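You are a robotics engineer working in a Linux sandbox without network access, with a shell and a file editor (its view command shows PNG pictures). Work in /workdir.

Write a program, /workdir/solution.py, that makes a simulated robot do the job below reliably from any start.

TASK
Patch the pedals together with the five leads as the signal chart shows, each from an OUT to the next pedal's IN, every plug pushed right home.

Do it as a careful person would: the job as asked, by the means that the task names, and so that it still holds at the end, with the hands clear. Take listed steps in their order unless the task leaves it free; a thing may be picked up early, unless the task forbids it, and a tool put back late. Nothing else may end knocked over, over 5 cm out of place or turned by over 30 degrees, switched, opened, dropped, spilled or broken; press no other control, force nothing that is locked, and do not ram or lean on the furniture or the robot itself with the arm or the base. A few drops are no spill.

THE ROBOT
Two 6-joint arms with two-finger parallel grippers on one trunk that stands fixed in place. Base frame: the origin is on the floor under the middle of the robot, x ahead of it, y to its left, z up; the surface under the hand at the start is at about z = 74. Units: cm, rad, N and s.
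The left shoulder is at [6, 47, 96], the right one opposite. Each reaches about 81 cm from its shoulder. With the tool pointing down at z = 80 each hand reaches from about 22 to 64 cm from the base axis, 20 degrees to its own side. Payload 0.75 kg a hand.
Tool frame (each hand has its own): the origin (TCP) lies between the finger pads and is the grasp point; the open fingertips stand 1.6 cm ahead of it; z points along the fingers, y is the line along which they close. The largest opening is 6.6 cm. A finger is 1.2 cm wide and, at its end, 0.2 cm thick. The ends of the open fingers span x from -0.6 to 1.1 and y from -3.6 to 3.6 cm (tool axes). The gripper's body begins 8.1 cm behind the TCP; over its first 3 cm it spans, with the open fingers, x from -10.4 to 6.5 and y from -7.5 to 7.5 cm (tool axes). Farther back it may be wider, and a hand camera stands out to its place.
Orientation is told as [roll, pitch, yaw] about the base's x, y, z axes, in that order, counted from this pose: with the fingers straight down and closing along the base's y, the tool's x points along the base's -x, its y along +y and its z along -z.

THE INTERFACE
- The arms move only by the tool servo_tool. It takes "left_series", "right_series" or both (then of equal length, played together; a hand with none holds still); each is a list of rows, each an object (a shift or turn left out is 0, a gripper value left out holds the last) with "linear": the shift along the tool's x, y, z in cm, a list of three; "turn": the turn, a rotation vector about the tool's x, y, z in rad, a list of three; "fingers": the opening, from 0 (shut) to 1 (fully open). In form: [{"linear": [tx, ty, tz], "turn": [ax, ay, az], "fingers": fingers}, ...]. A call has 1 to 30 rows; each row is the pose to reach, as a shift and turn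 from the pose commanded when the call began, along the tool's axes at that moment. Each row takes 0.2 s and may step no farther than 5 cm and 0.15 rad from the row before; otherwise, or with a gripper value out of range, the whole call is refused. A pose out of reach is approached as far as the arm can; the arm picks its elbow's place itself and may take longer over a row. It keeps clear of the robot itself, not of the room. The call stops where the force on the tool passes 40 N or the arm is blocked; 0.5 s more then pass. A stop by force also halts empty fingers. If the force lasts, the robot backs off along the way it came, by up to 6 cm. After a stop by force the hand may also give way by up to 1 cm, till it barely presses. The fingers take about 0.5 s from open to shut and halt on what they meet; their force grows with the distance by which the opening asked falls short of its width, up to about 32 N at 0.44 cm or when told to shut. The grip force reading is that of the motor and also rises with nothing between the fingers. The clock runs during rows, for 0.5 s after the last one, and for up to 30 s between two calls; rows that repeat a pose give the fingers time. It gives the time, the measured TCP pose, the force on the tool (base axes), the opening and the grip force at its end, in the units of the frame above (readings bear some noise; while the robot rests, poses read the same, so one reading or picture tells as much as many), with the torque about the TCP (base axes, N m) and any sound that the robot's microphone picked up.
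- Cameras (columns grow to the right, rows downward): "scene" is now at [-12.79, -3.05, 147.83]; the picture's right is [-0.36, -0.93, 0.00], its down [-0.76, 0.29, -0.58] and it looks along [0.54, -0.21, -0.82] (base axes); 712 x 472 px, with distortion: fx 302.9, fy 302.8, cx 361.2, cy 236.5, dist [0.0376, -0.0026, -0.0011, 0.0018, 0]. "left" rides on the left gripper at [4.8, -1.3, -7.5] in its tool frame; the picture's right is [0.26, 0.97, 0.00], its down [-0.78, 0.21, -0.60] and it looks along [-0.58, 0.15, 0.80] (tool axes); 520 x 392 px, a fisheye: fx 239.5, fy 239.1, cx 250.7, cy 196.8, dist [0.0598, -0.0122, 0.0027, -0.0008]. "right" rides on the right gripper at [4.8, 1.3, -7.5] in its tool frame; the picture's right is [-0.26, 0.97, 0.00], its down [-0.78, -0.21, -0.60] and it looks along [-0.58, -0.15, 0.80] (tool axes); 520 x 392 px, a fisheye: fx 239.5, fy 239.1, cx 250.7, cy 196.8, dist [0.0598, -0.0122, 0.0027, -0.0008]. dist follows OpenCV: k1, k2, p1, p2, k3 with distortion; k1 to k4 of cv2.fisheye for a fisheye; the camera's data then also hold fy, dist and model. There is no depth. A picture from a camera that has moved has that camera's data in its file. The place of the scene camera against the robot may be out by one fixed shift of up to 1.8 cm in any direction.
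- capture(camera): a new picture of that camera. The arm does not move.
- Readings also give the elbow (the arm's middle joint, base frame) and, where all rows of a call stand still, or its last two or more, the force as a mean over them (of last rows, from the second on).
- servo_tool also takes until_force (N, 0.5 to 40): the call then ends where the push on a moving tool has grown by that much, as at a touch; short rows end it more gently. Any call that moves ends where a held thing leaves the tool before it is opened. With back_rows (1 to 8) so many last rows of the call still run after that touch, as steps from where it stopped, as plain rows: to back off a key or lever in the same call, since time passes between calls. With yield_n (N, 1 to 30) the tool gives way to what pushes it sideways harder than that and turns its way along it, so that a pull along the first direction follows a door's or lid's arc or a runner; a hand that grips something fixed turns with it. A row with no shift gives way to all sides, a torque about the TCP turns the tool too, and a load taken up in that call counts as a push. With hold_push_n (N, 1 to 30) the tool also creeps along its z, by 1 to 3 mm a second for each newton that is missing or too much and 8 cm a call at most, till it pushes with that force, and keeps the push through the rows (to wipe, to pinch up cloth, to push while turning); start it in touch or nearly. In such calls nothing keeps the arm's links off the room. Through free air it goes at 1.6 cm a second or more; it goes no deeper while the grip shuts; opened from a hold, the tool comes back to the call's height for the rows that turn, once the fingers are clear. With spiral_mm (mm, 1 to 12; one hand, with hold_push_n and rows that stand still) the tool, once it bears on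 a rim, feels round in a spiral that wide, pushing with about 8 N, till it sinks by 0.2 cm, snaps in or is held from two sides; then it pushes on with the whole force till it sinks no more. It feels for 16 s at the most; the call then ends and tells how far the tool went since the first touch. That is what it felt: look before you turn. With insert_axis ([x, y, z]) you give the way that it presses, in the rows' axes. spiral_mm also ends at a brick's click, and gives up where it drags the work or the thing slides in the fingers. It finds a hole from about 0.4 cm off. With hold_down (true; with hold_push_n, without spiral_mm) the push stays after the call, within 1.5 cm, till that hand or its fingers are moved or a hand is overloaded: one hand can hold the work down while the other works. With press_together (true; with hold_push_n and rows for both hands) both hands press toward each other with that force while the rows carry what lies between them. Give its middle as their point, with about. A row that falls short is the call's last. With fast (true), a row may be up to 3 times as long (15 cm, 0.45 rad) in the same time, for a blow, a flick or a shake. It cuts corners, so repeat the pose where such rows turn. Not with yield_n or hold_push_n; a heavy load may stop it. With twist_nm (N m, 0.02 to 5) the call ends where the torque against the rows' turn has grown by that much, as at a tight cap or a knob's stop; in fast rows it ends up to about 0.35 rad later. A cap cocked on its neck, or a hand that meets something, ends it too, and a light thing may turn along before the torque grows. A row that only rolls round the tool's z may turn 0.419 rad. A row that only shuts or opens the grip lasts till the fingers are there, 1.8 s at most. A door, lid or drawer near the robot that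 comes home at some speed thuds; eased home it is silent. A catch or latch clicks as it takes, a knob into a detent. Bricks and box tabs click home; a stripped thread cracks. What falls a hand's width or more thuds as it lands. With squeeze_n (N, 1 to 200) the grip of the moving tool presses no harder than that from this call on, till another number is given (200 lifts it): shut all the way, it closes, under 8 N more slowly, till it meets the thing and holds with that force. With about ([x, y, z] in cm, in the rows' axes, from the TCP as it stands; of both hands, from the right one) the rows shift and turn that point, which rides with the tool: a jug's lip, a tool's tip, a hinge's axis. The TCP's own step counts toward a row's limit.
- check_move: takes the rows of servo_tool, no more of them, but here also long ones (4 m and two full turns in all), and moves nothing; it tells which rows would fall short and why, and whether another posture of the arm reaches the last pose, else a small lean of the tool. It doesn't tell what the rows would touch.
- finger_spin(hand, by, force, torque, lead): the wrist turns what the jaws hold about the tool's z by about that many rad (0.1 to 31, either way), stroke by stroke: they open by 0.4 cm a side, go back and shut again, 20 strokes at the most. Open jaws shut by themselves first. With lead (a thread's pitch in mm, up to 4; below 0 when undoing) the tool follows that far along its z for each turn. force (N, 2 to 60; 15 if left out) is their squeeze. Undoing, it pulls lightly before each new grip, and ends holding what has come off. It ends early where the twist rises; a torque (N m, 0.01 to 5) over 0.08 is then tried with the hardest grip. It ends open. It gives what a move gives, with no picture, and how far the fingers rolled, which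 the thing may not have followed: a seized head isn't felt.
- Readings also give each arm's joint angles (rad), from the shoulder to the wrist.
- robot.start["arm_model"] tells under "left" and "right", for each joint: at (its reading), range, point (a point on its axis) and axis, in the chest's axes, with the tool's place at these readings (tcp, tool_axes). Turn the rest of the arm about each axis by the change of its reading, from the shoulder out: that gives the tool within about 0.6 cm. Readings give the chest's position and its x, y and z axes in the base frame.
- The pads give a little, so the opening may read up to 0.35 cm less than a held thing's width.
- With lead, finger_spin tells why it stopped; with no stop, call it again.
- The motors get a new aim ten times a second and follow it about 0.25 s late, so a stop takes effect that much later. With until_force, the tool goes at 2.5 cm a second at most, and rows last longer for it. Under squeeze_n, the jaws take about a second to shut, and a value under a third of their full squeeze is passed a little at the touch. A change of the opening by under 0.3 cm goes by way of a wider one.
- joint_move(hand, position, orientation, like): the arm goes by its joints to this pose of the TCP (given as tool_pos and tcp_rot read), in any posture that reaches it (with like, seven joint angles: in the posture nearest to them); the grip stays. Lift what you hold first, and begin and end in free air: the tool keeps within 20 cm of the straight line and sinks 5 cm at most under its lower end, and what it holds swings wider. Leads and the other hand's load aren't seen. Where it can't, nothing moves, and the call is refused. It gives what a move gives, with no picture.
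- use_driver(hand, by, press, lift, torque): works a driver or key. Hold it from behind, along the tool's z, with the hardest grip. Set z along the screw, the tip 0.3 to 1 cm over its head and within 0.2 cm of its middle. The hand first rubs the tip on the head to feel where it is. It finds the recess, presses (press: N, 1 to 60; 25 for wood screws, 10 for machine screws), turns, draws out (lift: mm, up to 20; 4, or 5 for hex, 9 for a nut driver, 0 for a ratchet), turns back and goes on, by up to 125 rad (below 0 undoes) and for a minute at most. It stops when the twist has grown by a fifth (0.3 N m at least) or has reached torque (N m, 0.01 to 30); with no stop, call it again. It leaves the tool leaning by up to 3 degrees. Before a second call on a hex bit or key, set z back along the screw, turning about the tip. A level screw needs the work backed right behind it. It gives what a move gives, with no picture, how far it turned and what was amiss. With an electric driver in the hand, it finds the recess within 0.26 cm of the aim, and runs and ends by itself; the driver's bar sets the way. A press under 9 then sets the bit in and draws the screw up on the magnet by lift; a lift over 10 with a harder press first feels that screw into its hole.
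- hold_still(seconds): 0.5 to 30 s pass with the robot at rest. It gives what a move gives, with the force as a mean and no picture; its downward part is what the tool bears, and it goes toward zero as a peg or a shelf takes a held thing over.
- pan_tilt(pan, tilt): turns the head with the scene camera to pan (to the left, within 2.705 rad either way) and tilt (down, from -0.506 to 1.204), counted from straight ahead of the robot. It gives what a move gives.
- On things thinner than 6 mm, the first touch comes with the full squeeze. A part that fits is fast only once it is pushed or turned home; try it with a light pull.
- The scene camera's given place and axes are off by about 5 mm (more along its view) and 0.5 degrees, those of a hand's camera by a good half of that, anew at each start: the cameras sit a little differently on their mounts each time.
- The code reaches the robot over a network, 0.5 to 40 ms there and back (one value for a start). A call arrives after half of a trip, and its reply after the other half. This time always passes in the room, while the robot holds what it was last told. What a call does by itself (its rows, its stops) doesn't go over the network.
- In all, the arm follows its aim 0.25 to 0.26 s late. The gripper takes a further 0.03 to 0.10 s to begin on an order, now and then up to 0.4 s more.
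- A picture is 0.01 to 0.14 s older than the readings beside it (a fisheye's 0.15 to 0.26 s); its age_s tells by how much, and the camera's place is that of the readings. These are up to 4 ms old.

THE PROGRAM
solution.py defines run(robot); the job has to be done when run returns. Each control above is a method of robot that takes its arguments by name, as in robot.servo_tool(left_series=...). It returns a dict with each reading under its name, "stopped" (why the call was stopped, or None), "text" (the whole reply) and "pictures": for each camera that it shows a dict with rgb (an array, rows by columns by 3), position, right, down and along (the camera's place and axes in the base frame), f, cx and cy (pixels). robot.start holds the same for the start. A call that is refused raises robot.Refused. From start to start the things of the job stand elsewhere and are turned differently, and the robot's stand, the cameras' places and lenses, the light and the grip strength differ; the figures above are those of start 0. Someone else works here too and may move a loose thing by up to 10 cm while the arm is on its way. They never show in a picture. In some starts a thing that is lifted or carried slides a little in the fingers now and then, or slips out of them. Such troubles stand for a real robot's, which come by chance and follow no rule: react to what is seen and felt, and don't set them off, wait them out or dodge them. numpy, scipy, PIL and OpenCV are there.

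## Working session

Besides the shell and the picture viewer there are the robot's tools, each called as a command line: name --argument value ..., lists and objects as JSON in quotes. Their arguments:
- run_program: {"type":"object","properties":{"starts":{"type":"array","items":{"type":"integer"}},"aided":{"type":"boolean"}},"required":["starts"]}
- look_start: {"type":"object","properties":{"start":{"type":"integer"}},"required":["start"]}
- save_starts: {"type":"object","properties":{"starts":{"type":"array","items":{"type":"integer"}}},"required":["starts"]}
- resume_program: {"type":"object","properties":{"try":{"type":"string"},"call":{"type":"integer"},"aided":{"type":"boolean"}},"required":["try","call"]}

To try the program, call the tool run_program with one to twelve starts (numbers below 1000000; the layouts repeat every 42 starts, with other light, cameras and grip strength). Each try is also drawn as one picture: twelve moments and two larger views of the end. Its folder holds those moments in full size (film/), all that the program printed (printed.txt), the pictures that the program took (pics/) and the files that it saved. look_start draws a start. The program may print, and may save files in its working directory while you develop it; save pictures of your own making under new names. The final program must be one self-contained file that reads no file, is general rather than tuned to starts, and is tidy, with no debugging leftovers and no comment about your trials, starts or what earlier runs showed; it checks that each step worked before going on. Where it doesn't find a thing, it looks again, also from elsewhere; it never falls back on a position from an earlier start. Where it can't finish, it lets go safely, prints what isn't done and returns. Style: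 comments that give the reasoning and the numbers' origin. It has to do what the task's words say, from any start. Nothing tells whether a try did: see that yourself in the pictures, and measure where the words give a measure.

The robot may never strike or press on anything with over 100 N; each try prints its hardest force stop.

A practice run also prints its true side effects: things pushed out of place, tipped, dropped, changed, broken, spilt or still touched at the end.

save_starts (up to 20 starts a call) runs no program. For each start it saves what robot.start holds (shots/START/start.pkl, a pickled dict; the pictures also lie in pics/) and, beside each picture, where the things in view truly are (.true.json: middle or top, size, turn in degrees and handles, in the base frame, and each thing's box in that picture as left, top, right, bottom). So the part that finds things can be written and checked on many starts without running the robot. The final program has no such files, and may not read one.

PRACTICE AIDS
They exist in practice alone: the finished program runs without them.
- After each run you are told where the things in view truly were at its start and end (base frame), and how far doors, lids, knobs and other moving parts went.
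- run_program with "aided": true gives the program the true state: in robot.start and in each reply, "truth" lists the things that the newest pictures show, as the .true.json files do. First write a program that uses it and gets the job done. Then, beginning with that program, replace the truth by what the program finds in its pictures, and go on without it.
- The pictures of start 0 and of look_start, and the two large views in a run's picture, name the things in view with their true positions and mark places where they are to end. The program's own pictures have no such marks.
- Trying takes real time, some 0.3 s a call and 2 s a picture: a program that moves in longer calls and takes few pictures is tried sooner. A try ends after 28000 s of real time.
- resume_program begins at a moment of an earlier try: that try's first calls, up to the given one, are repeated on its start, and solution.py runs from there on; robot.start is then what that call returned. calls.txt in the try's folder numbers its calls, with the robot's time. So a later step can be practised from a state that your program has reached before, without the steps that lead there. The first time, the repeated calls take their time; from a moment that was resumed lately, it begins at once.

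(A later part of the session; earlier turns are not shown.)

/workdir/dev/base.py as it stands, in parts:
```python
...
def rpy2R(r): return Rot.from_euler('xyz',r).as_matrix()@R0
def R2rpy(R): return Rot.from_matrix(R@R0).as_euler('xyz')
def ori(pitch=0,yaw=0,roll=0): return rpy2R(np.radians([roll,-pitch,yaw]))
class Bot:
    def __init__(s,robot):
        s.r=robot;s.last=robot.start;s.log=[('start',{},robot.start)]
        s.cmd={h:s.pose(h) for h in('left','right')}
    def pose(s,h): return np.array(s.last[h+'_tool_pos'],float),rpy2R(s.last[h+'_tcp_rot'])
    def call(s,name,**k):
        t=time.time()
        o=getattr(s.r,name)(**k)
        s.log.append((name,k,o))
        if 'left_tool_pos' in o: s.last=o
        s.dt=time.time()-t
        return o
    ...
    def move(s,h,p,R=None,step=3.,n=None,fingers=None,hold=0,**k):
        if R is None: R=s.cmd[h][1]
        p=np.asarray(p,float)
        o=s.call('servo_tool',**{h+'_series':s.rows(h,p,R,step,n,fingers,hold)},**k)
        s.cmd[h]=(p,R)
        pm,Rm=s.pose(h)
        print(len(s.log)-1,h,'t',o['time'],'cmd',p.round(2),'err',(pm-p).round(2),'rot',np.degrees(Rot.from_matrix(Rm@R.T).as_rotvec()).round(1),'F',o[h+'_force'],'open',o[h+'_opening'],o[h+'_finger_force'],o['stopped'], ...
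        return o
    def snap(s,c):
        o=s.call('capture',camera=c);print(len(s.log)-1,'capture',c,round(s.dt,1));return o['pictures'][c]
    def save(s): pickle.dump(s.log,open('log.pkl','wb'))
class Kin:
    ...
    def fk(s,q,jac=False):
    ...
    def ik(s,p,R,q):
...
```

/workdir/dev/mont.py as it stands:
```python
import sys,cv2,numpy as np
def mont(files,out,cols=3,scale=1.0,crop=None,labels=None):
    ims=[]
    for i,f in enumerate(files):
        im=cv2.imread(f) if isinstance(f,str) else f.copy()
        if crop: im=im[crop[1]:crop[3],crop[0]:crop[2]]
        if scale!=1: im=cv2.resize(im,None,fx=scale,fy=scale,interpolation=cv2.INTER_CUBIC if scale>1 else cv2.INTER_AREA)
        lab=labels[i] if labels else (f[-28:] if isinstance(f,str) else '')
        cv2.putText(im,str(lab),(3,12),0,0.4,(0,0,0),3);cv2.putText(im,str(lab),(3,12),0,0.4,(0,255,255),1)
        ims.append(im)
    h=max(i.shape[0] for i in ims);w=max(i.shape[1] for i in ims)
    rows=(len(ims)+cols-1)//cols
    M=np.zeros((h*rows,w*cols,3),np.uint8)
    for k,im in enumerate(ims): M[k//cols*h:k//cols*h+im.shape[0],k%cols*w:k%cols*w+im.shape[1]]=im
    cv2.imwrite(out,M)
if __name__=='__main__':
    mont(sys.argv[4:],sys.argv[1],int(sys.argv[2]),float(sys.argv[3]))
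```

View /workdir/tmp/a.png

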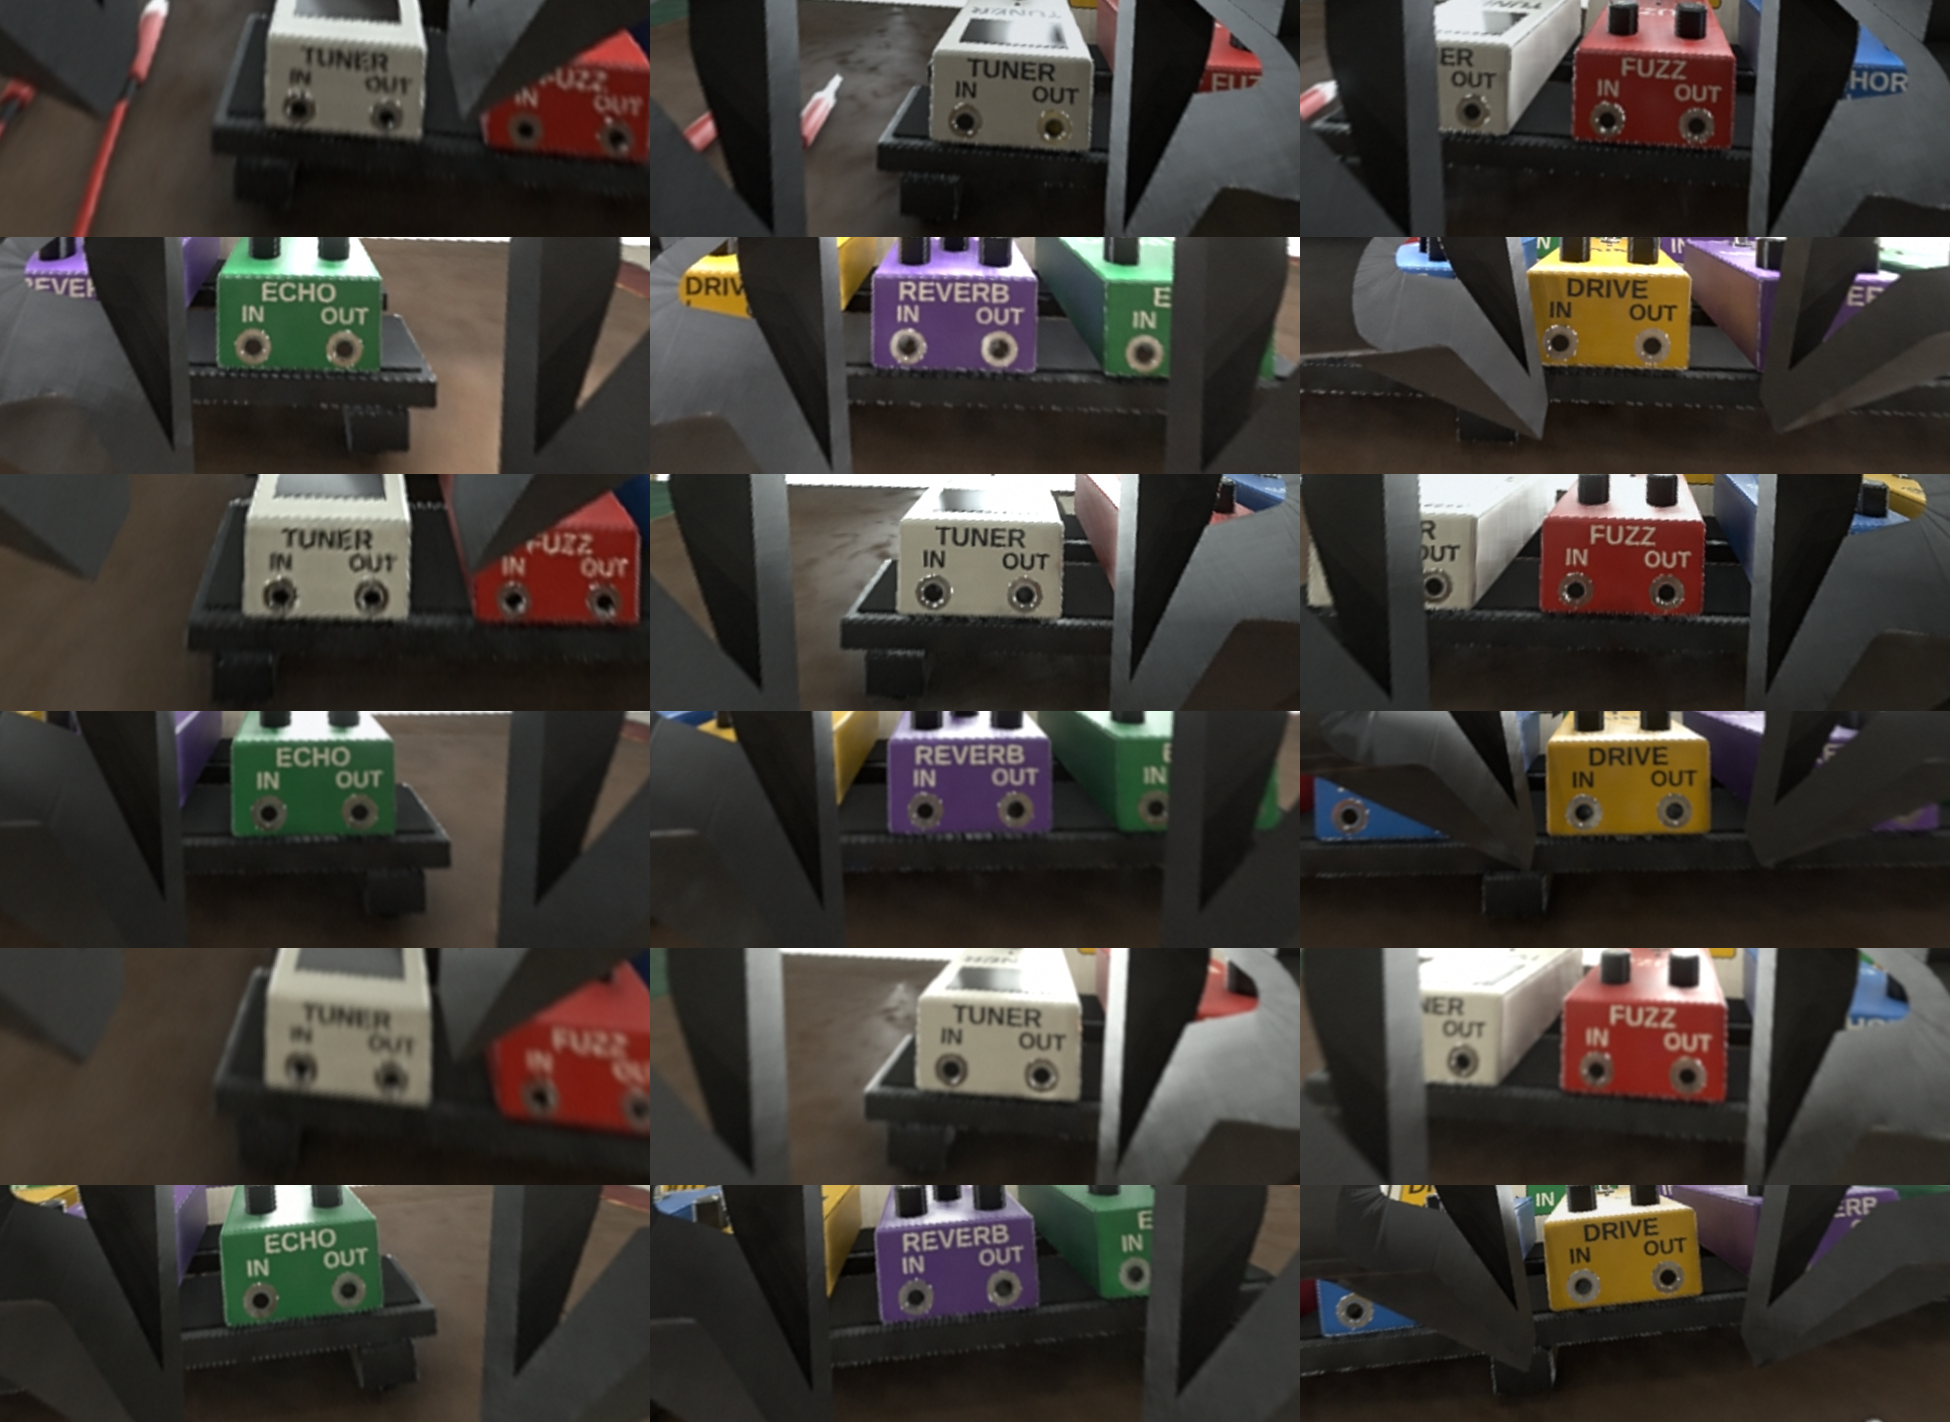

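```bash
cd /workdir; python3 - <<'E'
s=open('dev/base.py').read()
s=s.replace("class Bot:","LOGF=None\ndef say(*a):\n    global LOGF\n    if LOGF is None: LOGF=open('say.txt','w')\n    print(*a,file=LOGF,flush=True)\nclass Bot:").replace("        print(len(s.log)-1,h","        if o['stopped']: s.cmd[h]=s.pose(h)\n        say(len(s.log)-1,h").replace(";print(len(s.log)-1,'capture'",";say(len(s.log)-1,'capture'").replace("o['stopped'],list(o.get('pictures',{})),round(s.dt,1))","o['stopped'] or '',{k:v for k,v in o.items() if not k.startswith(('left','right','chest','head','truth','pictures','time','text','stopped'))} or '')")
open('dev/base.py','w').write(s)
E
cat > dev/e1.py <<'E'
def plug(b,name,near,show=True):
    t=[x for x in b.log[-1][2]['truth'] if x['name']==name+' plug']
    t.sort(key=lambda x:np.linalg.norm(np.array(x['centre'])-near))
    if show: say('     ',[(x['centre'],x['yaw']+90,x['tilt']) for x in t])
    return t[0]
def grasp(b,h,name,near,th):
    t=plug(b,name,near);a=t['yaw']+90;u=np.array([np.cos(np.radians(a)),np.sin(np.radians(a)),0])
    g=np.array(t['centre'])-2.3*u;g[2]=75.8;R=ori(th,a)
    b.move(h,g+[0,0,6],R,fingers=.5,hold=1)
    b.move(h,g+[0,0,2],hold=1);off=g+[0,0,2]-b.pose(h)[0]
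    b.move(h,g+off+[0,0,-.3],hold=1,step=1)
    b.move(h,b.cmd[h][0],fingers=0,hold=3);plug(b,name,g)
    b.move(h,g+[0,0,4.5],hold=1);return g
def run(robot):
    b=Bot(robot);h='right';name='white'
    try:
        b.move('left',[33,35,99],ori(0));b.call('pan_tilt',pan=0,tilt=0.85);b.snap('scene')
        g=grasp(b,h,name,[36,-16.7,74],15)
        J=np.array([42.6,-14.35,78.1])
        b.move(h,J+[-9,0,1],ori(15,0),hold=1);t=plug(b,name,J)
        for d in (1.6,.8):
            t=plug(b,name,J);b.move(h,b.cmd[h][0]+J-[3.5+d,0,0]-t['centre'],ori(15,R2rpy(b.cmd[h][1])[2]*57.3-(t['yaw']+90)),hold=1);t=plug(b,name,J);b.snap(h)
        for i in range(8):
            o=b.move(h,b.cmd[h][0]+[.6,0,0],hold=1);plug(b,name,J)
            if i%2: b.snap(h)
            if o['stopped']:break
        say(o['text'])
        b.move(h,b.pose(h)[0],fingers=.45,hold=3);plug(b,name,J);b.snap(h)
        b.move(h,b.cmd[h][0]+[0,0,4],hold=1);plug(b,name,J);b.snap(h)
        b.move(h,[33,-30,95],fingers=1,hold=1);b.snap('scene')
    finally: b.save()
E
cat dev/base.py dev/e1.py > solution.py
```

```text
(no output)
```

run_program --starts '[0]' --aided true

```text
start 0: the program ran to its end; ended at 26 s after 31 calls; force stops 0; side effects: none; picture: runs/008_start0/film.png
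truly, at the start (base frame, cm): red patch lead middle [23.9, 21.6, 74.3]; red plug middle [35.6, 24.2, 74.6], turned -91.0 degrees; red plug middle [35.8, 18.9, 74.6], turned -89.0 degrees; yellow patch lead middle [20.6, 17.3, 74.5]; yellow plug middle [32.0, 13.3, 74.7], turned -120.0 degrees; yellow plug middle [29.3, 9.2, 74.6], turned -122.0 degrees; blue patch lead middle [21.8, -3.4, 74.3]; blue plug middle [33.2, 0.5, 74.6], turned -83.0 degrees; blue plug middle [33.8, -4.6, 74.6], turned -83.0 degrees; white patch lead middle [24.0, -15.9, 74.3]; white plug middle [35.2, -11.5, 74.6], turned -81.0 degrees; white plug middle [36.0, -16.7, 74.6], turned -81.0 degrees; green patch lead middle [23.9, -31.3, 74.3]; green plug middle [32.7, -23.0, 74.6], turned -59.0 degrees; green plug middle [35.4, -27.5, 74.6], turned -59.0 degrees; pedalboard middle [48.4, -2.1, 78.5], turned -90.0 degrees
truly, at the end (base frame, cm): red patch lead middle [23.9, 21.6, 74.3]; red plug middle [35.6, 24.2, 74.6], turned -91.0 degrees; red plug middle [35.8, 18.9, 74.6], turned -89.0 degrees; yellow patch lead middle [20.6, 17.3, 74.5]; yellow plug middle [32.0, 13.3, 74.7], turned -120.0 degrees; yellow plug middle [29.3, 9.2, 74.6], turned -122.0 degrees; blue patch lead middle [21.8, -3.4, 74.3]; blue plug middle [33.2, 0.5, 74.6], turned -83.0 degrees; blue plug middle [33.8, -4.6, 74.6], turned -83.0 degrees; white patch lead middle [28.0, -12.8, 74.3]; white plug middle [39.3, -10.0, 74.6], turned -92.0 degrees; white plug middle [40.2, -13.8, 74.6], turned -82.0 degrees; green patch lead middle [23.9, -31.3, 74.3]; green plug middle [32.7, -23.0, 74.6], turned -59.0 degrees; green plug middle [35.4, -27.5, 74.6], turned -59.0 degrees; pedalboard middle [49.8, -2.1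, 78.5], turned -87.0 degrees
```

```bash
cd /workdir; d=$(ls -d runs/* | tail -1); grep -v '^left\|^chest\|^head' $d/say.txt; python3 dev/mont.py tmp/a.png 4 1 $(ls $d/pics/*_right.png | tail -8)
```

```text
1 left t 2.2 cmd [33. 35. 99.] err [ 0.06 -0.22 -0.18] rot [ 0.   0.6 -0.1] F [11.2, -5.9, 4.4] open 6.58 0.0  
3 capture scene 1.8
      [([36.0, -16.7, 74.6], 9.0, 90), ([35.2, -11.5, 74.6], 9.0, 90)]
4 right t 5.4 cmd [ 33.73 -17.06  81.8 ] err [0.31 0.38 0.84] rot [ 0.8 -0.3 -0.3] F [2.4, 3.3, 5.9] open 3.3 0.0  
5 right t 6.5 cmd [ 33.73 -17.06  77.8 ] err [0.38 0.43 0.8 ] rot [ 0.7 -0.4 -0.3] F [2.7, 3.0, 6.0] open 3.3 0.0  
6 right t 8.1 cmd [ 33.35 -17.49  74.7 ] err [0.53 0.43 1.05] rot [ 0.9 -0.7 -0.5] F [1.1, 1.3, 14.9] open 3.33 1.1  
7 right t 9.6 cmd [ 33.35 -17.49  74.7 ] err [0.66 0.14 0.97] rot [ 0.5 -0.7 -0.3] F [1.1, -2.3, 12.6] open 1.15 31.5  
      [([36.0, -16.5, 74.6], 6.0, 90), ([35.2, -11.5, 74.6], 9.0, 90)]
8 right t 10.7 cmd [ 33.73 -17.06  80.3 ] err [-0.42 -0.49 -0.97] rot [-1.2  1.  -0.2] F [-2.1, -2.5, -9.5] open 1.14 32.2  
9 right t 11.9 cmd [ 33.6  -14.35  79.1 ] err [ 0.02 -0.08  0.36] rot [ 0.2 -0.1 -0.1] F [-8.0, -12.6, 2.7] open 1.14 32.1  
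      [([35.6, -13.9, 78.4], -3.0, 89), ([35.5, -11.2, 74.7], -10.0, 90)]
      [([35.6, -13.9, 78.4], -3.0, 89), ([35.5, -11.2, 74.7], -10.0, 90)]
10 right t 12.8 cmd [ 35.5 -14.8  78.8] err [-0.21 -0.13  0.27] rot [ 0.1 -0.  -0.4] F [-8.9, -10.3, 3.8] open 1.14 32.2  
      [([37.4, -14.3, 78.0], 0.0, 89), ([36.4, -10.9, 74.7], -4.0, 90)]
11 capture right 1.9
      [([37.4, -14.3, 78.0], 0.0, 89), ([36.4, -10.9, 74.7], -4.0, 90)]
12 right t 13.8 cmd [ 36.4  -14.85  78.9 ] err [-0.14  0.07  0.35] rot [ 0.4 -0.4  0.2] F [-9.9, -11.3, 2.3] open 1.14 32.4  
      [([38.3, -14.2, 78.2], 1.0, 90), ([37.3, -10.6, 74.7], -3.0, 90)]
13 capture right 1.6
14 right t 14.7 cmd [ 37.   -14.85  78.9 ] err [-0.21  0.11  0.34] rot [ 0.4 -0.4  0.2] F [-9.1, -11.2, 2.2] open 1.14 31.7  
      [([38.9, -14.1, 78.2], 1.0, 90), ([37.8, -10.4, 74.7], -2.0, 90)]
15 right t 15.7 cmd [ 37.6  -14.85  78.9 ] err [-0.74  0.24  0.25] rot [0.3 0.2 0.2] F [-17.4, -13.1, 4.0] open 1.14 31.7  
      [([38.9, -14.0, 78.1], 1.0, 89), ([37.8, -10.4, 74.7], -2.0, 90)]
16 capture right 1.7
17 right t 16.6 cmd [ 38.2  -14.85  78.9 ] err [-1.31  0.33 -0.02] rot [-0.   0.7  0.3] F [-23.9, -15.1, 4.5] open 1.14 31.6  
      [([38.9, -13.9, 77.9], 1.0, 91), ([37.8, -10.5, 74.7], -2.0, 90)]
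18 right t 17.6 cmd [ 38.8  -14.85  78.9 ] err [-1.87  0.4  -0.32] rot [-0.4  1.3  0.3] F [-29.1, -16.2, 5.2] open 1.14 32.3  
      [([38.9, -13.9, 77.7], 0.0, 94), ([37.8, -10.6, 74.6], -2.0, 90)]
19 capture right 1.8
20 right t 18.5 cmd [ 39.4  -14.85  78.9 ] err [-2.36  0.45 -0.65] rot [-0.9  2.2  0.3] F [-33.1, -15.7, 3.1] open 1.14 32.3  
      [([39.0, -13.9, 77.5], 1.0, 97), ([37.8, -10.6, 74.6], -2.0, 90)]
21 right t 19.4 cmd [ 40.   -14.85  78.9 ] err [-2.49  0.47 -0.81] rot [-0.9  2.3  0.2] F [-32.0, -16.9, 1.9] open 1.14 31.7  
      [([39.4, -13.9, 77.4], 0.0, 99), ([37.9, -10.5, 74.6], -3.0, 90)]
22 capture right 1.8
23 right t 20.4 cmd [ 40.6  -14.85  78.9 ] err [-2.04  0.35 -0.68] rot [-0.7  2.2  0. ] F [-26.3, -13.5, 1.6] open 1.14 31.8  
      [([40.4, -14.0, 77.6], 0.0, 99), ([39.0, -10.1, 74.6], -2.0, 90)]
24 right t 21.4 cmd [ 41.2  -14.85  78.9 ] err [-1.99  0.38 -0.71] rot [-0.7  2.   0.1] F [-29.1, -15.3, 1.8] open 1.14 32.1  
      [([41.0, -14.0, 77.6], 1.0, 102), ([39.3, -10.0, 74.6], -3.0, 90)]
25 capture right 1.7
time: 21.4
right_tool_pos: [39.21, -14.47, 78.19]
right_tcp_rot: [-0.01, -0.227, 0.056]
right_force: [-29.1, -15.3, 1.8]
right_moment: [0.29, -0.1, 0.02]
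right_opening: 1.14
right_finger_force: 32.1
right_joint angles: [0.846, 0.574, 0.0, 1.74, -0.264, 0.693, 0.983]
right_elbow: [20.29, -31.43, 118.04]
right joints allow a turn about the tool's z of: [2.094, -4.014]
26 right t 22.7 cmd [ 39.21 -14.47  78.19] err [ 0.21  0.05 -0.16] rot [-0.3  0.3  0. ] F [7.2, 8.0, -1.0] open 2.96 0.0  
      [([40.2, -13.8, 74.6], 8.0, 90), ([39.3, -10.0, 74.6], -2.0, 90)]
27 capture right 1.7
28 right t 23.9 cmd [ 39.21 -14.47  82.19] err [-0.2  -0.38 -1.23] rot [-1.1  1.   0.1] F [1.0, 1.4, -8.7] open 2.96 0.1  
      [([40.2, -13.8, 74.6], 8.0, 90), ([39.3, -10.0, 74.6], -2.0, 90)]
29 capture right 1.6
30 right t 26.2 cmd [ 33. -30.  95.] err [ 0.2   0.3  -0.26] rot [0.1 0.4 0.1] F [9.6, 9.0, -0.3] open 6.58 0.0  
31 capture scene 2.0
```

View /workdir/tmp/a.png

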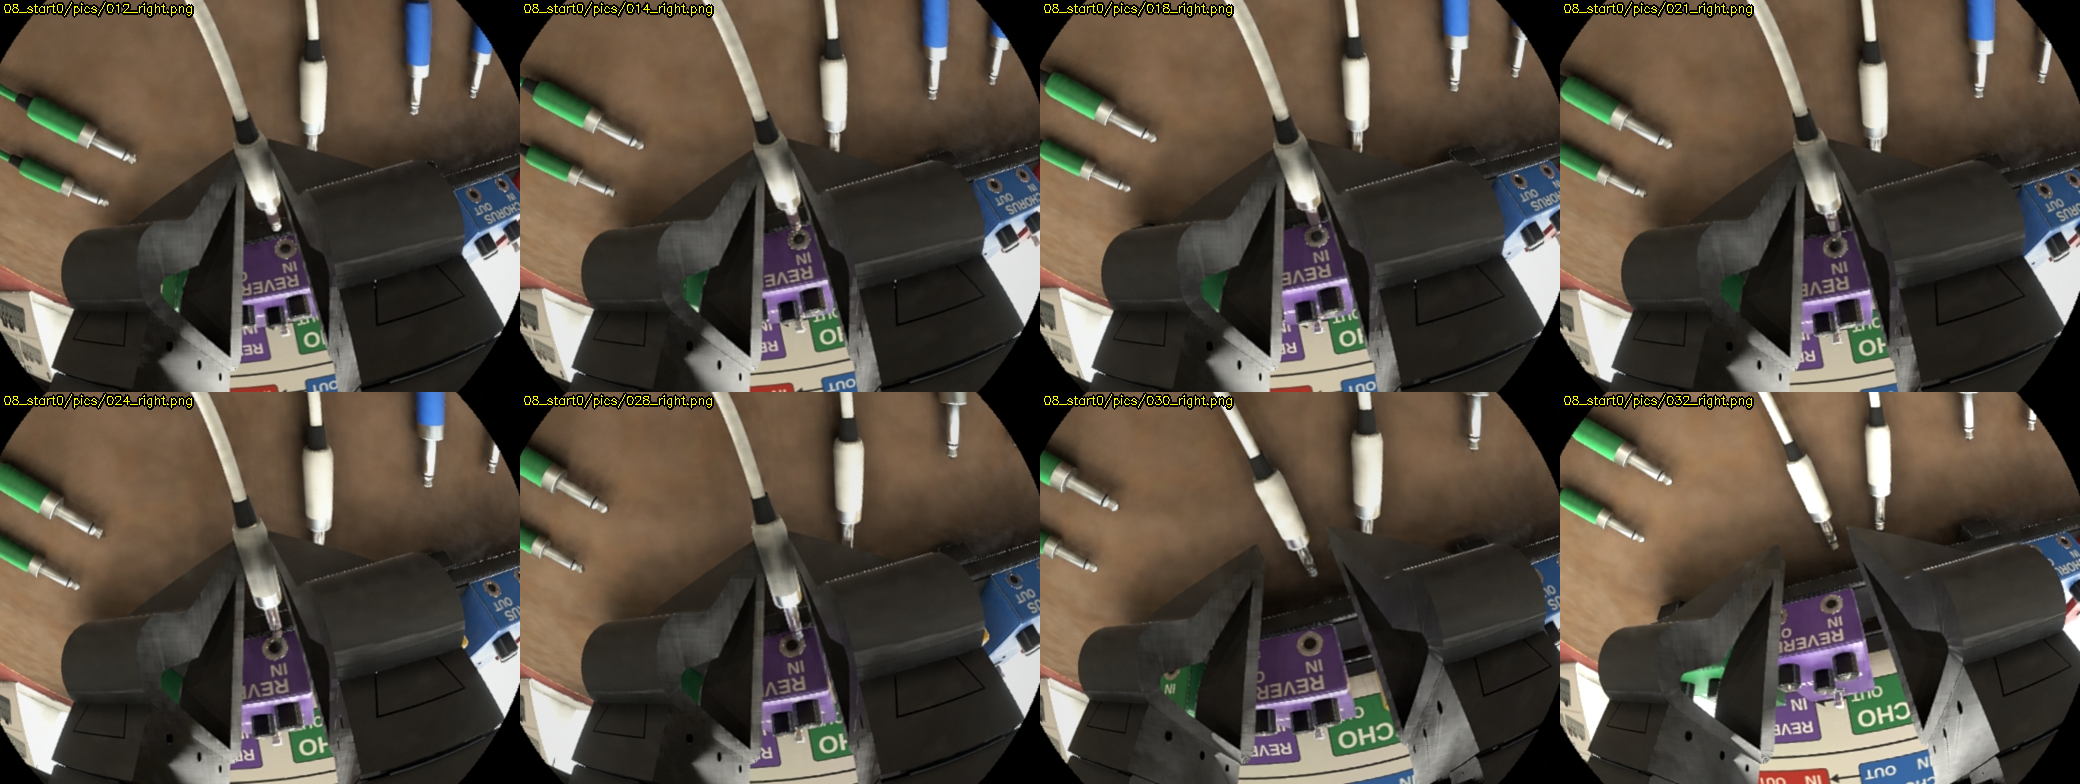

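```bash
cd /workdir; cat > dev/a.py <<'E'
import sys;sys.path.insert(0,'dev')
from base import *
np.set_printoptions(linewidth=200,suppress=True,precision=1)
L=pickle.load(open(f'runs/008_start0/log.pkl','rb'));st=L[0][2]
h='right'
K=Kin(st,h);p=np.array(st[h+'_tool_pos']);R=rpy2R(st[h+'_tcp_rot']);q0=np.array(st[h+'_joint angles'])[K.k]
for i,(n,k,o) in enumerate(L):
    if h+'_series' not in k: continue
    r=k[h+'_series'][-1];p=p+R@r['linear'];R=R@Rot.from_rotvec(r['turn']).as_matrix()
    q=np.array(o[h+'_joint angles'])[K.k];qc,_=K.ik(p,R,q);J=K.fk(q,True)[2].copy();J[:3]/=100
    tau=J.T@np.r_[o[h+'_force'],o[h+'_moment']]
    print(i,((q-q0)*1e3).round(),((qc-q)*1e3).round(),tau.round(1),o[h+'_force'],o[h+'_moment'],J[0].round(2)*100);q0=q
E
python3 dev/a.py
```

```text
4 [   2.   24.  605. -298. -826.   80.] [  2.  13.  14. -12. -13.   7.] [ 0.1 -2.6 -2.8 -0.2 -0.6  0. ] [2.4, 3.3, 5.9] [-0.3, 0.24, -0.1] [-30.  -8. -25. -10.  -8.   0.]
5 [   0.  101.   12.  -60. -110.   68.] [  2.  13.  16. -12. -11.  10.] [-0.1 -2.8 -2.7 -0.2 -0.5  0. ] [2.7, 3.0, 6.0] [-0.33, 0.2, -0.13] [-30. -11. -26.  -9.  -7.   0.]
6 [  1.  67.  25. -77. -84.  88.] [  2.  20.  13. -12. -15.   9.] [-0.2 -5.8 -3.2 -0.2  0.   0.1] [1.1, 1.3, 14.9] [-0.61, 0.29, -0.24] [-30. -12. -27.  -8.  -5.   0.]
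7 [-7. -2.  5. -8. -1. -2.] [  9.  22.   8.  -4. -14.  11.] [-1.2 -4.4 -1.6 -0.3  0.6  0.1] [1.1, -2.3, 12.6] [-0.47, 0.27, -0.18] [-30. -13. -27.  -8.  -5.   0.]
8 [   9.  -96.  -14.  113.  143. -120.] [ -1. -20.  -7.  -0.  -2.  -3.] [ 0.1  3.9  3.1  0.2  0.4 -0.1] [-2.1, -2.5, -9.5] [0.33, -0.22, 0.14] [-29. -10. -26. -10.  -7.   0.]
9 [  56.   59. -115.  -30.   70.  225.] [ 2. 12. -4. -1. -3.  2.] [-0.8  1.   5.1  0.4  2.5  0. ] [-8.0, -12.6, 2.7] [0.37, -0.08, 0.05] [-33.  -9. -23. -11.  -6.   0.]
10 [ -45.   19.  -18.   20.  -21. -107.] [-3. 12. -9. -3. -3. -4.] [-0.3  1.   5.   0.4  2.9  0. ] [-8.9, -10.3, 3.8] [-0.37, 0.11, -0.1] [-32. -10. -25. -10.  -7.   0.]
12 [-16.   9. -21.   0.   0. -26.] [ -5.  13. -11.   6.   5.  -7.] [-0.1  1.1  5.2  0.4  2.4 -0. ] [-9.9, -11.3, 2.3] [0.3, -0.2, 0.12] [-32. -10. -25. -10.  -8.   0.]
14 [-11.   9. -17.   7.   3. -17.] [ -5.  13. -10.   5.   7.  -7.] [-0.4  1.1  4.9  0.3  2.3 -0. ] [-9.1, -11.2, 2.2] [0.32, -0.18, 0.13] [-32. -10. -25. -10.  -8.   0.]
15 [ -1.   9. -14.  15.  12. -14.] [-16.  12. -14.  -4.   1. -10.] [ 1.7  1.4  7.1  0.9  3.3 -0. ] [-17.4, -13.1, 4.0] [0.27, -0.3, 0.11] [-32. -11. -25. -10.  -8.   0.]
17 [ -2.  10. -12.  13.  11. -14.] [-25.  12. -19. -11.  -5. -13.] [3.1 2.2 9.3 1.5 4.3 0. ] [-23.9, -15.1, 4.5] [0.24, -0.29, 0.04] [-32. -11. -25. -11.  -8.   0.]
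18 [ -2.  12. -14.  14.  10. -16.] [-34.   9. -23. -19.  -9. -14.] [ 4.5  2.7 10.8  2.1  4.9  0. ] [-29.1, -16.2, 5.2] [0.27, -0.24, 0.03] [-33. -11. -25. -11.  -9.   0.]
20 [ -3.  16. -16.  13.  12. -18.] [-41.   2. -25. -26. -15. -12.] [ 6.   4.1 12.3  2.5  5.4 -0. ] [-33.1, -15.7, 3.1] [0.24, -0.22, 0.07] [-33. -11. -26. -11.  -9.   0.]
21 [-11.  12. -17.   7.   6. -12.] [-41.  -0. -27. -28. -15. -16.] [ 5.2  4.8 12.7  2.4  5.6  0. ] [-32.0, -16.9, 1.9] [0.27, -0.16, 0.06] [-33. -11. -26. -11.  -9.   0.]
23 [-19.  11. -23.   6.   7. -22.] [-32.  -1. -23. -28. -15. -11.] [ 4.   4.1 10.5  2.1  4.8  0.1] [-26.3, -13.5, 1.6] [0.17, 0.07, -0.11] [-32. -12. -26. -11. -10.   0.]
24 [-11.  10. -21.   1.   5. -14.] [-31.  -1. -21. -23. -13. -12.] [ 4.4  4.4 11.5  2.2  5.2  0. ] [-29.1, -15.3, 1.8] [0.29, -0.1, 0.02] [-32. -12. -26. -11. -10.   0.]
26 [  6.  -2.  16. -45. -35.  45.] [ 3. -9. 14. -3. -9.  8.] [ 0.2 -1.1 -3.6 -0.2 -1.6  0. ] [7.2, 8.0, -1.0] [-0.33, 0.23, -0.11] [-33. -12. -26. -10.  -9.   0.]
28 [  1. -69.   0.  30.  86. -38.] [  2. -25.  -1.   2.   1.   1.] [ 0.3  3.3  1.2  0.1 -0.5 -0.1] [1.0, 1.4, -8.7] [0.27, -0.31, 0.13] [-32. -10. -25. -11. -10.   0.]
30 [-199. -678.  419.  103.  191. -301.] [ -0. -16.   9.  -6.   5.   3.] [ 0.9 -0.4 -4.4 -0.  -2.9 -0. ] [9.6, 9.0, -0.3] [0.18, -0.33, 0.08] [-17.  -1. -25. -11. -14.   0.]
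```

```bash
cd /workdir; cat > dev/e0.py <<'E'
KP=np.array([200,230,370,77,90,30.])
def plug(b,name,near,show=True):
    t=[x for x in b.log[-1][2]['truth'] if x['name']==name+' plug']
    t.sort(key=lambda x:np.linalg.norm(np.array(x['centre'])-near))
    pb=[x for x in b.log[-1][2]['truth'] if x['name']=='pedalboard']
    if show: say('     ',[(x['centre'],x['yaw']+90,x['tilt']) for x in t],[(x['centre'][:2],x['yaw']+90) for x in pb])
    return t[0]
def grasp(b,h,name,near,th):
    t=plug(b,name,near);a=t['yaw']+90;u=np.array([np.cos(np.radians(a)),np.sin(np.radians(a)),0])
    g=np.array(t['centre'])-2.3*u;g[2]=75.8;R=ori(th,a)
    b.move(h,g+[0,0,6],R,fingers=.5,hold=1)
    b.move(h,g+[0,0,2],hold=1);off=g+[0,0,2]-b.pose(h)[0]
    b.move(h,g+off+[0,0,-.4],hold=1,step=1)
    b.move(h,b.cmd[h][0],fingers=0,hold=3);plug(b,name,g)
    b.move(h,g+[0,0,4.5],hold=1);return g
E
cat > dev/e1.py <<'E'
def run(robot):
    b=Bot(robot);h='right';name='white';K=Kin(robot.start,h)
    var={302.9:0,271.1:1,307.9:2}.get(robot.start['pictures']['scene']['f'],3)
    try:
        b.move('left',[33,35,99],ori(0));b.call('pan_tilt',pan=0,tilt=0.85);b.snap('scene')
        g=grasp(b,h,name,[36,-16.7,74],15)
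        J=np.array([42.4,-14.15,78.65])
        b.move(h,J+[-10,0,1],ori(15,0),hold=1);t=plug(b,name,J)
        for d in (2.2,1.3,.5):
            t=plug(b,name,J,0);b.move(h,b.cmd[h][0]+J-[3.5+d,0,0]-t['centre'],ori(15,R2rpy(b.cmd[h][1])[2]*57.3-(t['yaw']+90)),hold=1);t=plug(b,name,J)
        b.snap(h)
        if var in (0,1):
          for i in range(9):
            o=b.move(h,b.cmd[h][0]+[.55,0,0],hold=1);t=plug(b,name,J)
            if i%3==2: b.snap(h)
            if o['stopped']:break
        else:
            ax=b.cmd[h][1].T@[1,0,0]
            o=b.call('servo_tool',right_series=[{}]*3,hold_push_n=12,spiral_mm=4,insert_axis=ax.tolist());plug(b,name,J)
            say(o['text']);b.cmd[h]=b.pose(h);b.snap(h)
        say(o['text'])
        b.move(h,b.pose(h)[0],fingers=.45,hold=3);plug(b,name,J);b.snap(h)
        b.move(h,b.cmd[h][0]+[0,0,4],hold=1);plug(b,name,J);b.snap(h)
        b.move(h,[33,-30,95],fingers=1,hold=1);b.snap('scene')
    finally: b.save()
E
cat dev/base.py dev/e0.py dev/e1.py > solution.py
```

```text
(no output)
```

run_program --starts '[0,42,84]' --aided true

```text
start 0: the program ran to its end; ended at 27 s after 29 calls; force stops 1, the hardest at 40 N; side effects: none; picture: runs/009_start0/film.png
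truly, at the start (base frame, cm): red patch lead middle [23.9, 21.6, 74.3]; red plug middle [35.6, 24.2, 74.6], turned -91.0 degrees; red plug middle [35.8, 18.9, 74.6], turned -89.0 degrees; yellow patch lead middle [20.6, 17.3, 74.5]; yellow plug middle [32.0, 13.3, 74.7], turned -120.0 degrees; yellow plug middle [29.3, 9.2, 74.6], turned -122.0 degrees; blue patch lead middle [21.8, -3.4, 74.3]; blue plug middle [33.2, 0.5, 74.6], turned -83.0 degrees; blue plug middle [33.8, -4.6, 74.6], turned -83.0 degrees; white patch lead middle [24.0, -15.9, 74.3]; white plug middle [35.2, -11.5, 74.6], turned -81.0 degrees; white plug middle [36.0, -16.7, 74.6], turned -81.0 degrees; green patch lead middle [23.9, -31.3, 74.3]; green plug middle [32.7, -23.0, 74.6], turned -59.0 degrees; green plug middle [35.4, -27.5, 74.6], turned -59.0 degrees; pedalboard middle [48.4, -2.1, 78.5], turned -90.0 degrees
truly, at the end (base frame, cm): red patch lead middle [23.9, 21.6, 74.3]; red plug middle [35.6, 24.2, 74.6], turned -91.0 degrees; red plug middle [35.8, 18.9, 74.6], turned -89.0 degrees; yellow patch lead middle [20.6, 17.3, 74.5]; yellow plug middle [32.0, 13.3, 74.7], turned -120.0 degrees; yellow plug middle [29.3, 9.2, 74.6], turned -122.0 degrees; blue patch lead middle [21.8, -3.4, 74.3]; blue plug middle [33.2, 0.5, 74.6], turned -83.0 degrees; blue plug middle [33.8, -4.6, 74.6], turned -83.0 degrees; white patch lead middle [28.7, -12.7, 75.7]; white plug middle [39.8, -9.6, 74.7], turned -89.0 degrees; white plug middle [40.8, -14.1, 78.6], turned -90.0 degrees; green patch lead middle [23.9, -31.3, 74.3]; green plug middle [32.7, -23.0, 74.6], turned -59.0 degrees; green plug middle [35.4, -27.5, 74.6], turned -59.0 degrees; pedalboard middle [48.4, -2.1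, 78.5], turned -90.0 degrees

start 42: the program ran to its end; ended at 30 s after 31 calls; force stops 1, the hardest at 40 N; side effects: none; picture: runs/009_start42/film.png
truly, at the start (base frame, cm): red patch lead middle [23.9, 21.6, 74.3]; red plug middle [35.6, 24.2, 74.6], turned -91.0 degrees; red plug middle [35.8, 18.9, 74.6], turned -89.0 degrees; yellow patch lead middle [20.6, 17.3, 74.5]; yellow plug middle [32.0, 13.3, 74.7], turned -120.0 degrees; yellow plug middle [29.3, 9.2, 74.6], turned -122.0 degrees; blue patch lead middle [21.8, -3.4, 74.3]; blue plug middle [33.2, 0.5, 74.6], turned -83.0 degrees; blue plug middle [33.8, -4.6, 74.6], turned -83.0 degrees; white patch lead middle [24.0, -15.9, 74.3]; white plug middle [35.2, -11.5, 74.6], turned -81.0 degrees; white plug middle [36.0, -16.7, 74.6], turned -81.0 degrees; green patch lead middle [23.9, -31.3, 74.3]; green plug middle [32.7, -23.0, 74.6], turned -59.0 degrees; green plug middle [35.4, -27.5, 74.6], turned -59.0 degrees; pedalboard middle [48.4, -2.1, 78.5], turned -90.0 degrees
truly, at the end (base frame, cm): red patch lead middle [23.9, 21.6, 74.3]; red plug middle [35.6, 24.2, 74.6], turned -91.0 degrees; red plug middle [35.8, 18.9, 74.6], turned -89.0 degrees; yellow patch lead middle [20.6, 17.3, 74.5]; yellow plug middle [32.0, 13.3, 74.7], turned -120.0 degrees; yellow plug middle [29.3, 9.2, 74.6], turned -122.0 degrees; blue patch lead middle [21.8, -3.4, 74.3]; blue plug middle [33.2, 0.5, 74.6], turned -83.0 degrees; blue plug middle [33.8, -4.6, 74.6], turned -83.0 degrees; white patch lead middle [24.0, -15.9, 74.3]; white plug middle [35.2, -11.5, 74.6], turned -81.0 degrees; white plug middle [36.1, -16.6, 74.6], turned -81.0 degrees; green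 patch lead middle [23.9, -31.3, 74.3]; green plug middle [32.7, -23.0, 74.6], turned -59.0 degrees; green plug middle [35.4, -27.5, 74.6], turned -59.0 degrees; pedalboard middle [48.4, -2.1, 78.5], turned -90.0 degrees

start 84: the program ran to its end; ended at 28 s after 21 calls; force stops 0; side effects: none; picture: runs/009_start84/film.png
truly, at the start (base frame, cm): red patch lead middle [23.9, 21.6, 74.3]; red plug middle [35.6, 24.2, 74.6], turned -91.0 degrees; red plug middle [35.8, 18.9, 74.6], turned -89.0 degrees; yellow patch lead middle [20.6, 17.3, 74.5]; yellow plug middle [32.0, 13.3, 74.7], turned -120.0 degrees; yellow plug middle [29.3, 9.2, 74.6], turned -122.0 degrees; blue patch lead middle [21.8, -3.4, 74.3]; blue plug middle [33.2, 0.5, 74.6], turned -83.0 degrees; blue plug middle [33.8, -4.6, 74.6], turned -83.0 degrees; white patch lead middle [24.0, -15.9, 74.3]; white plug middle [35.2, -11.5, 74.6], turned -81.0 degrees; white plug middle [36.0, -16.7, 74.6], turned -81.0 degrees; green patch lead middle [23.9, -31.3, 74.3]; green plug middle [32.7, -23.0, 74.6], turned -59.0 degrees; green plug middle [35.4, -27.5, 74.6], turned -59.0 degrees; pedalboard middle [48.4, -2.1, 78.5], turned -90.0 degrees
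truly, at the end (base frame, cm): red patch lead middle [23.9, 21.6, 74.3]; red plug middle [35.6, 24.2, 74.6], turned -91.0 degrees; red plug middle [35.8, 18.9, 74.6], turned -89.0 degrees; yellow patch lead middle [20.6, 17.3, 74.5]; yellow plug middle [32.0, 13.3, 74.7], turned -120.0 degrees; yellow plug middle [29.3, 9.2, 74.6], turned -122.0 degrees; blue patch lead middle [21.8, -3.4, 74.3]; blue plug middle [33.2, 0.5, 74.6], turned -83.0 degrees; blue plug middle [33.8, -4.6, 74.6], turned -83.0 degrees; white patch lead middle [29.1, -12.7, 75.7]; white plug middle [40.1, -9.4, 74.7], turned -88.0 degrees; white plug middle [41.4, -14.1, 78.6], turned -90.0 degrees; green patch lead middle [23.9, -31.3, 74.3]; green plug middle [32.7, -23.0, 74.6], turned -59.0 degrees; green plug middle [35.4, -27.5, 74.6], turned -59.0 degrees; pedalboard middle [48.4, -2.1, 78.5], turned -90.0 degrees
```

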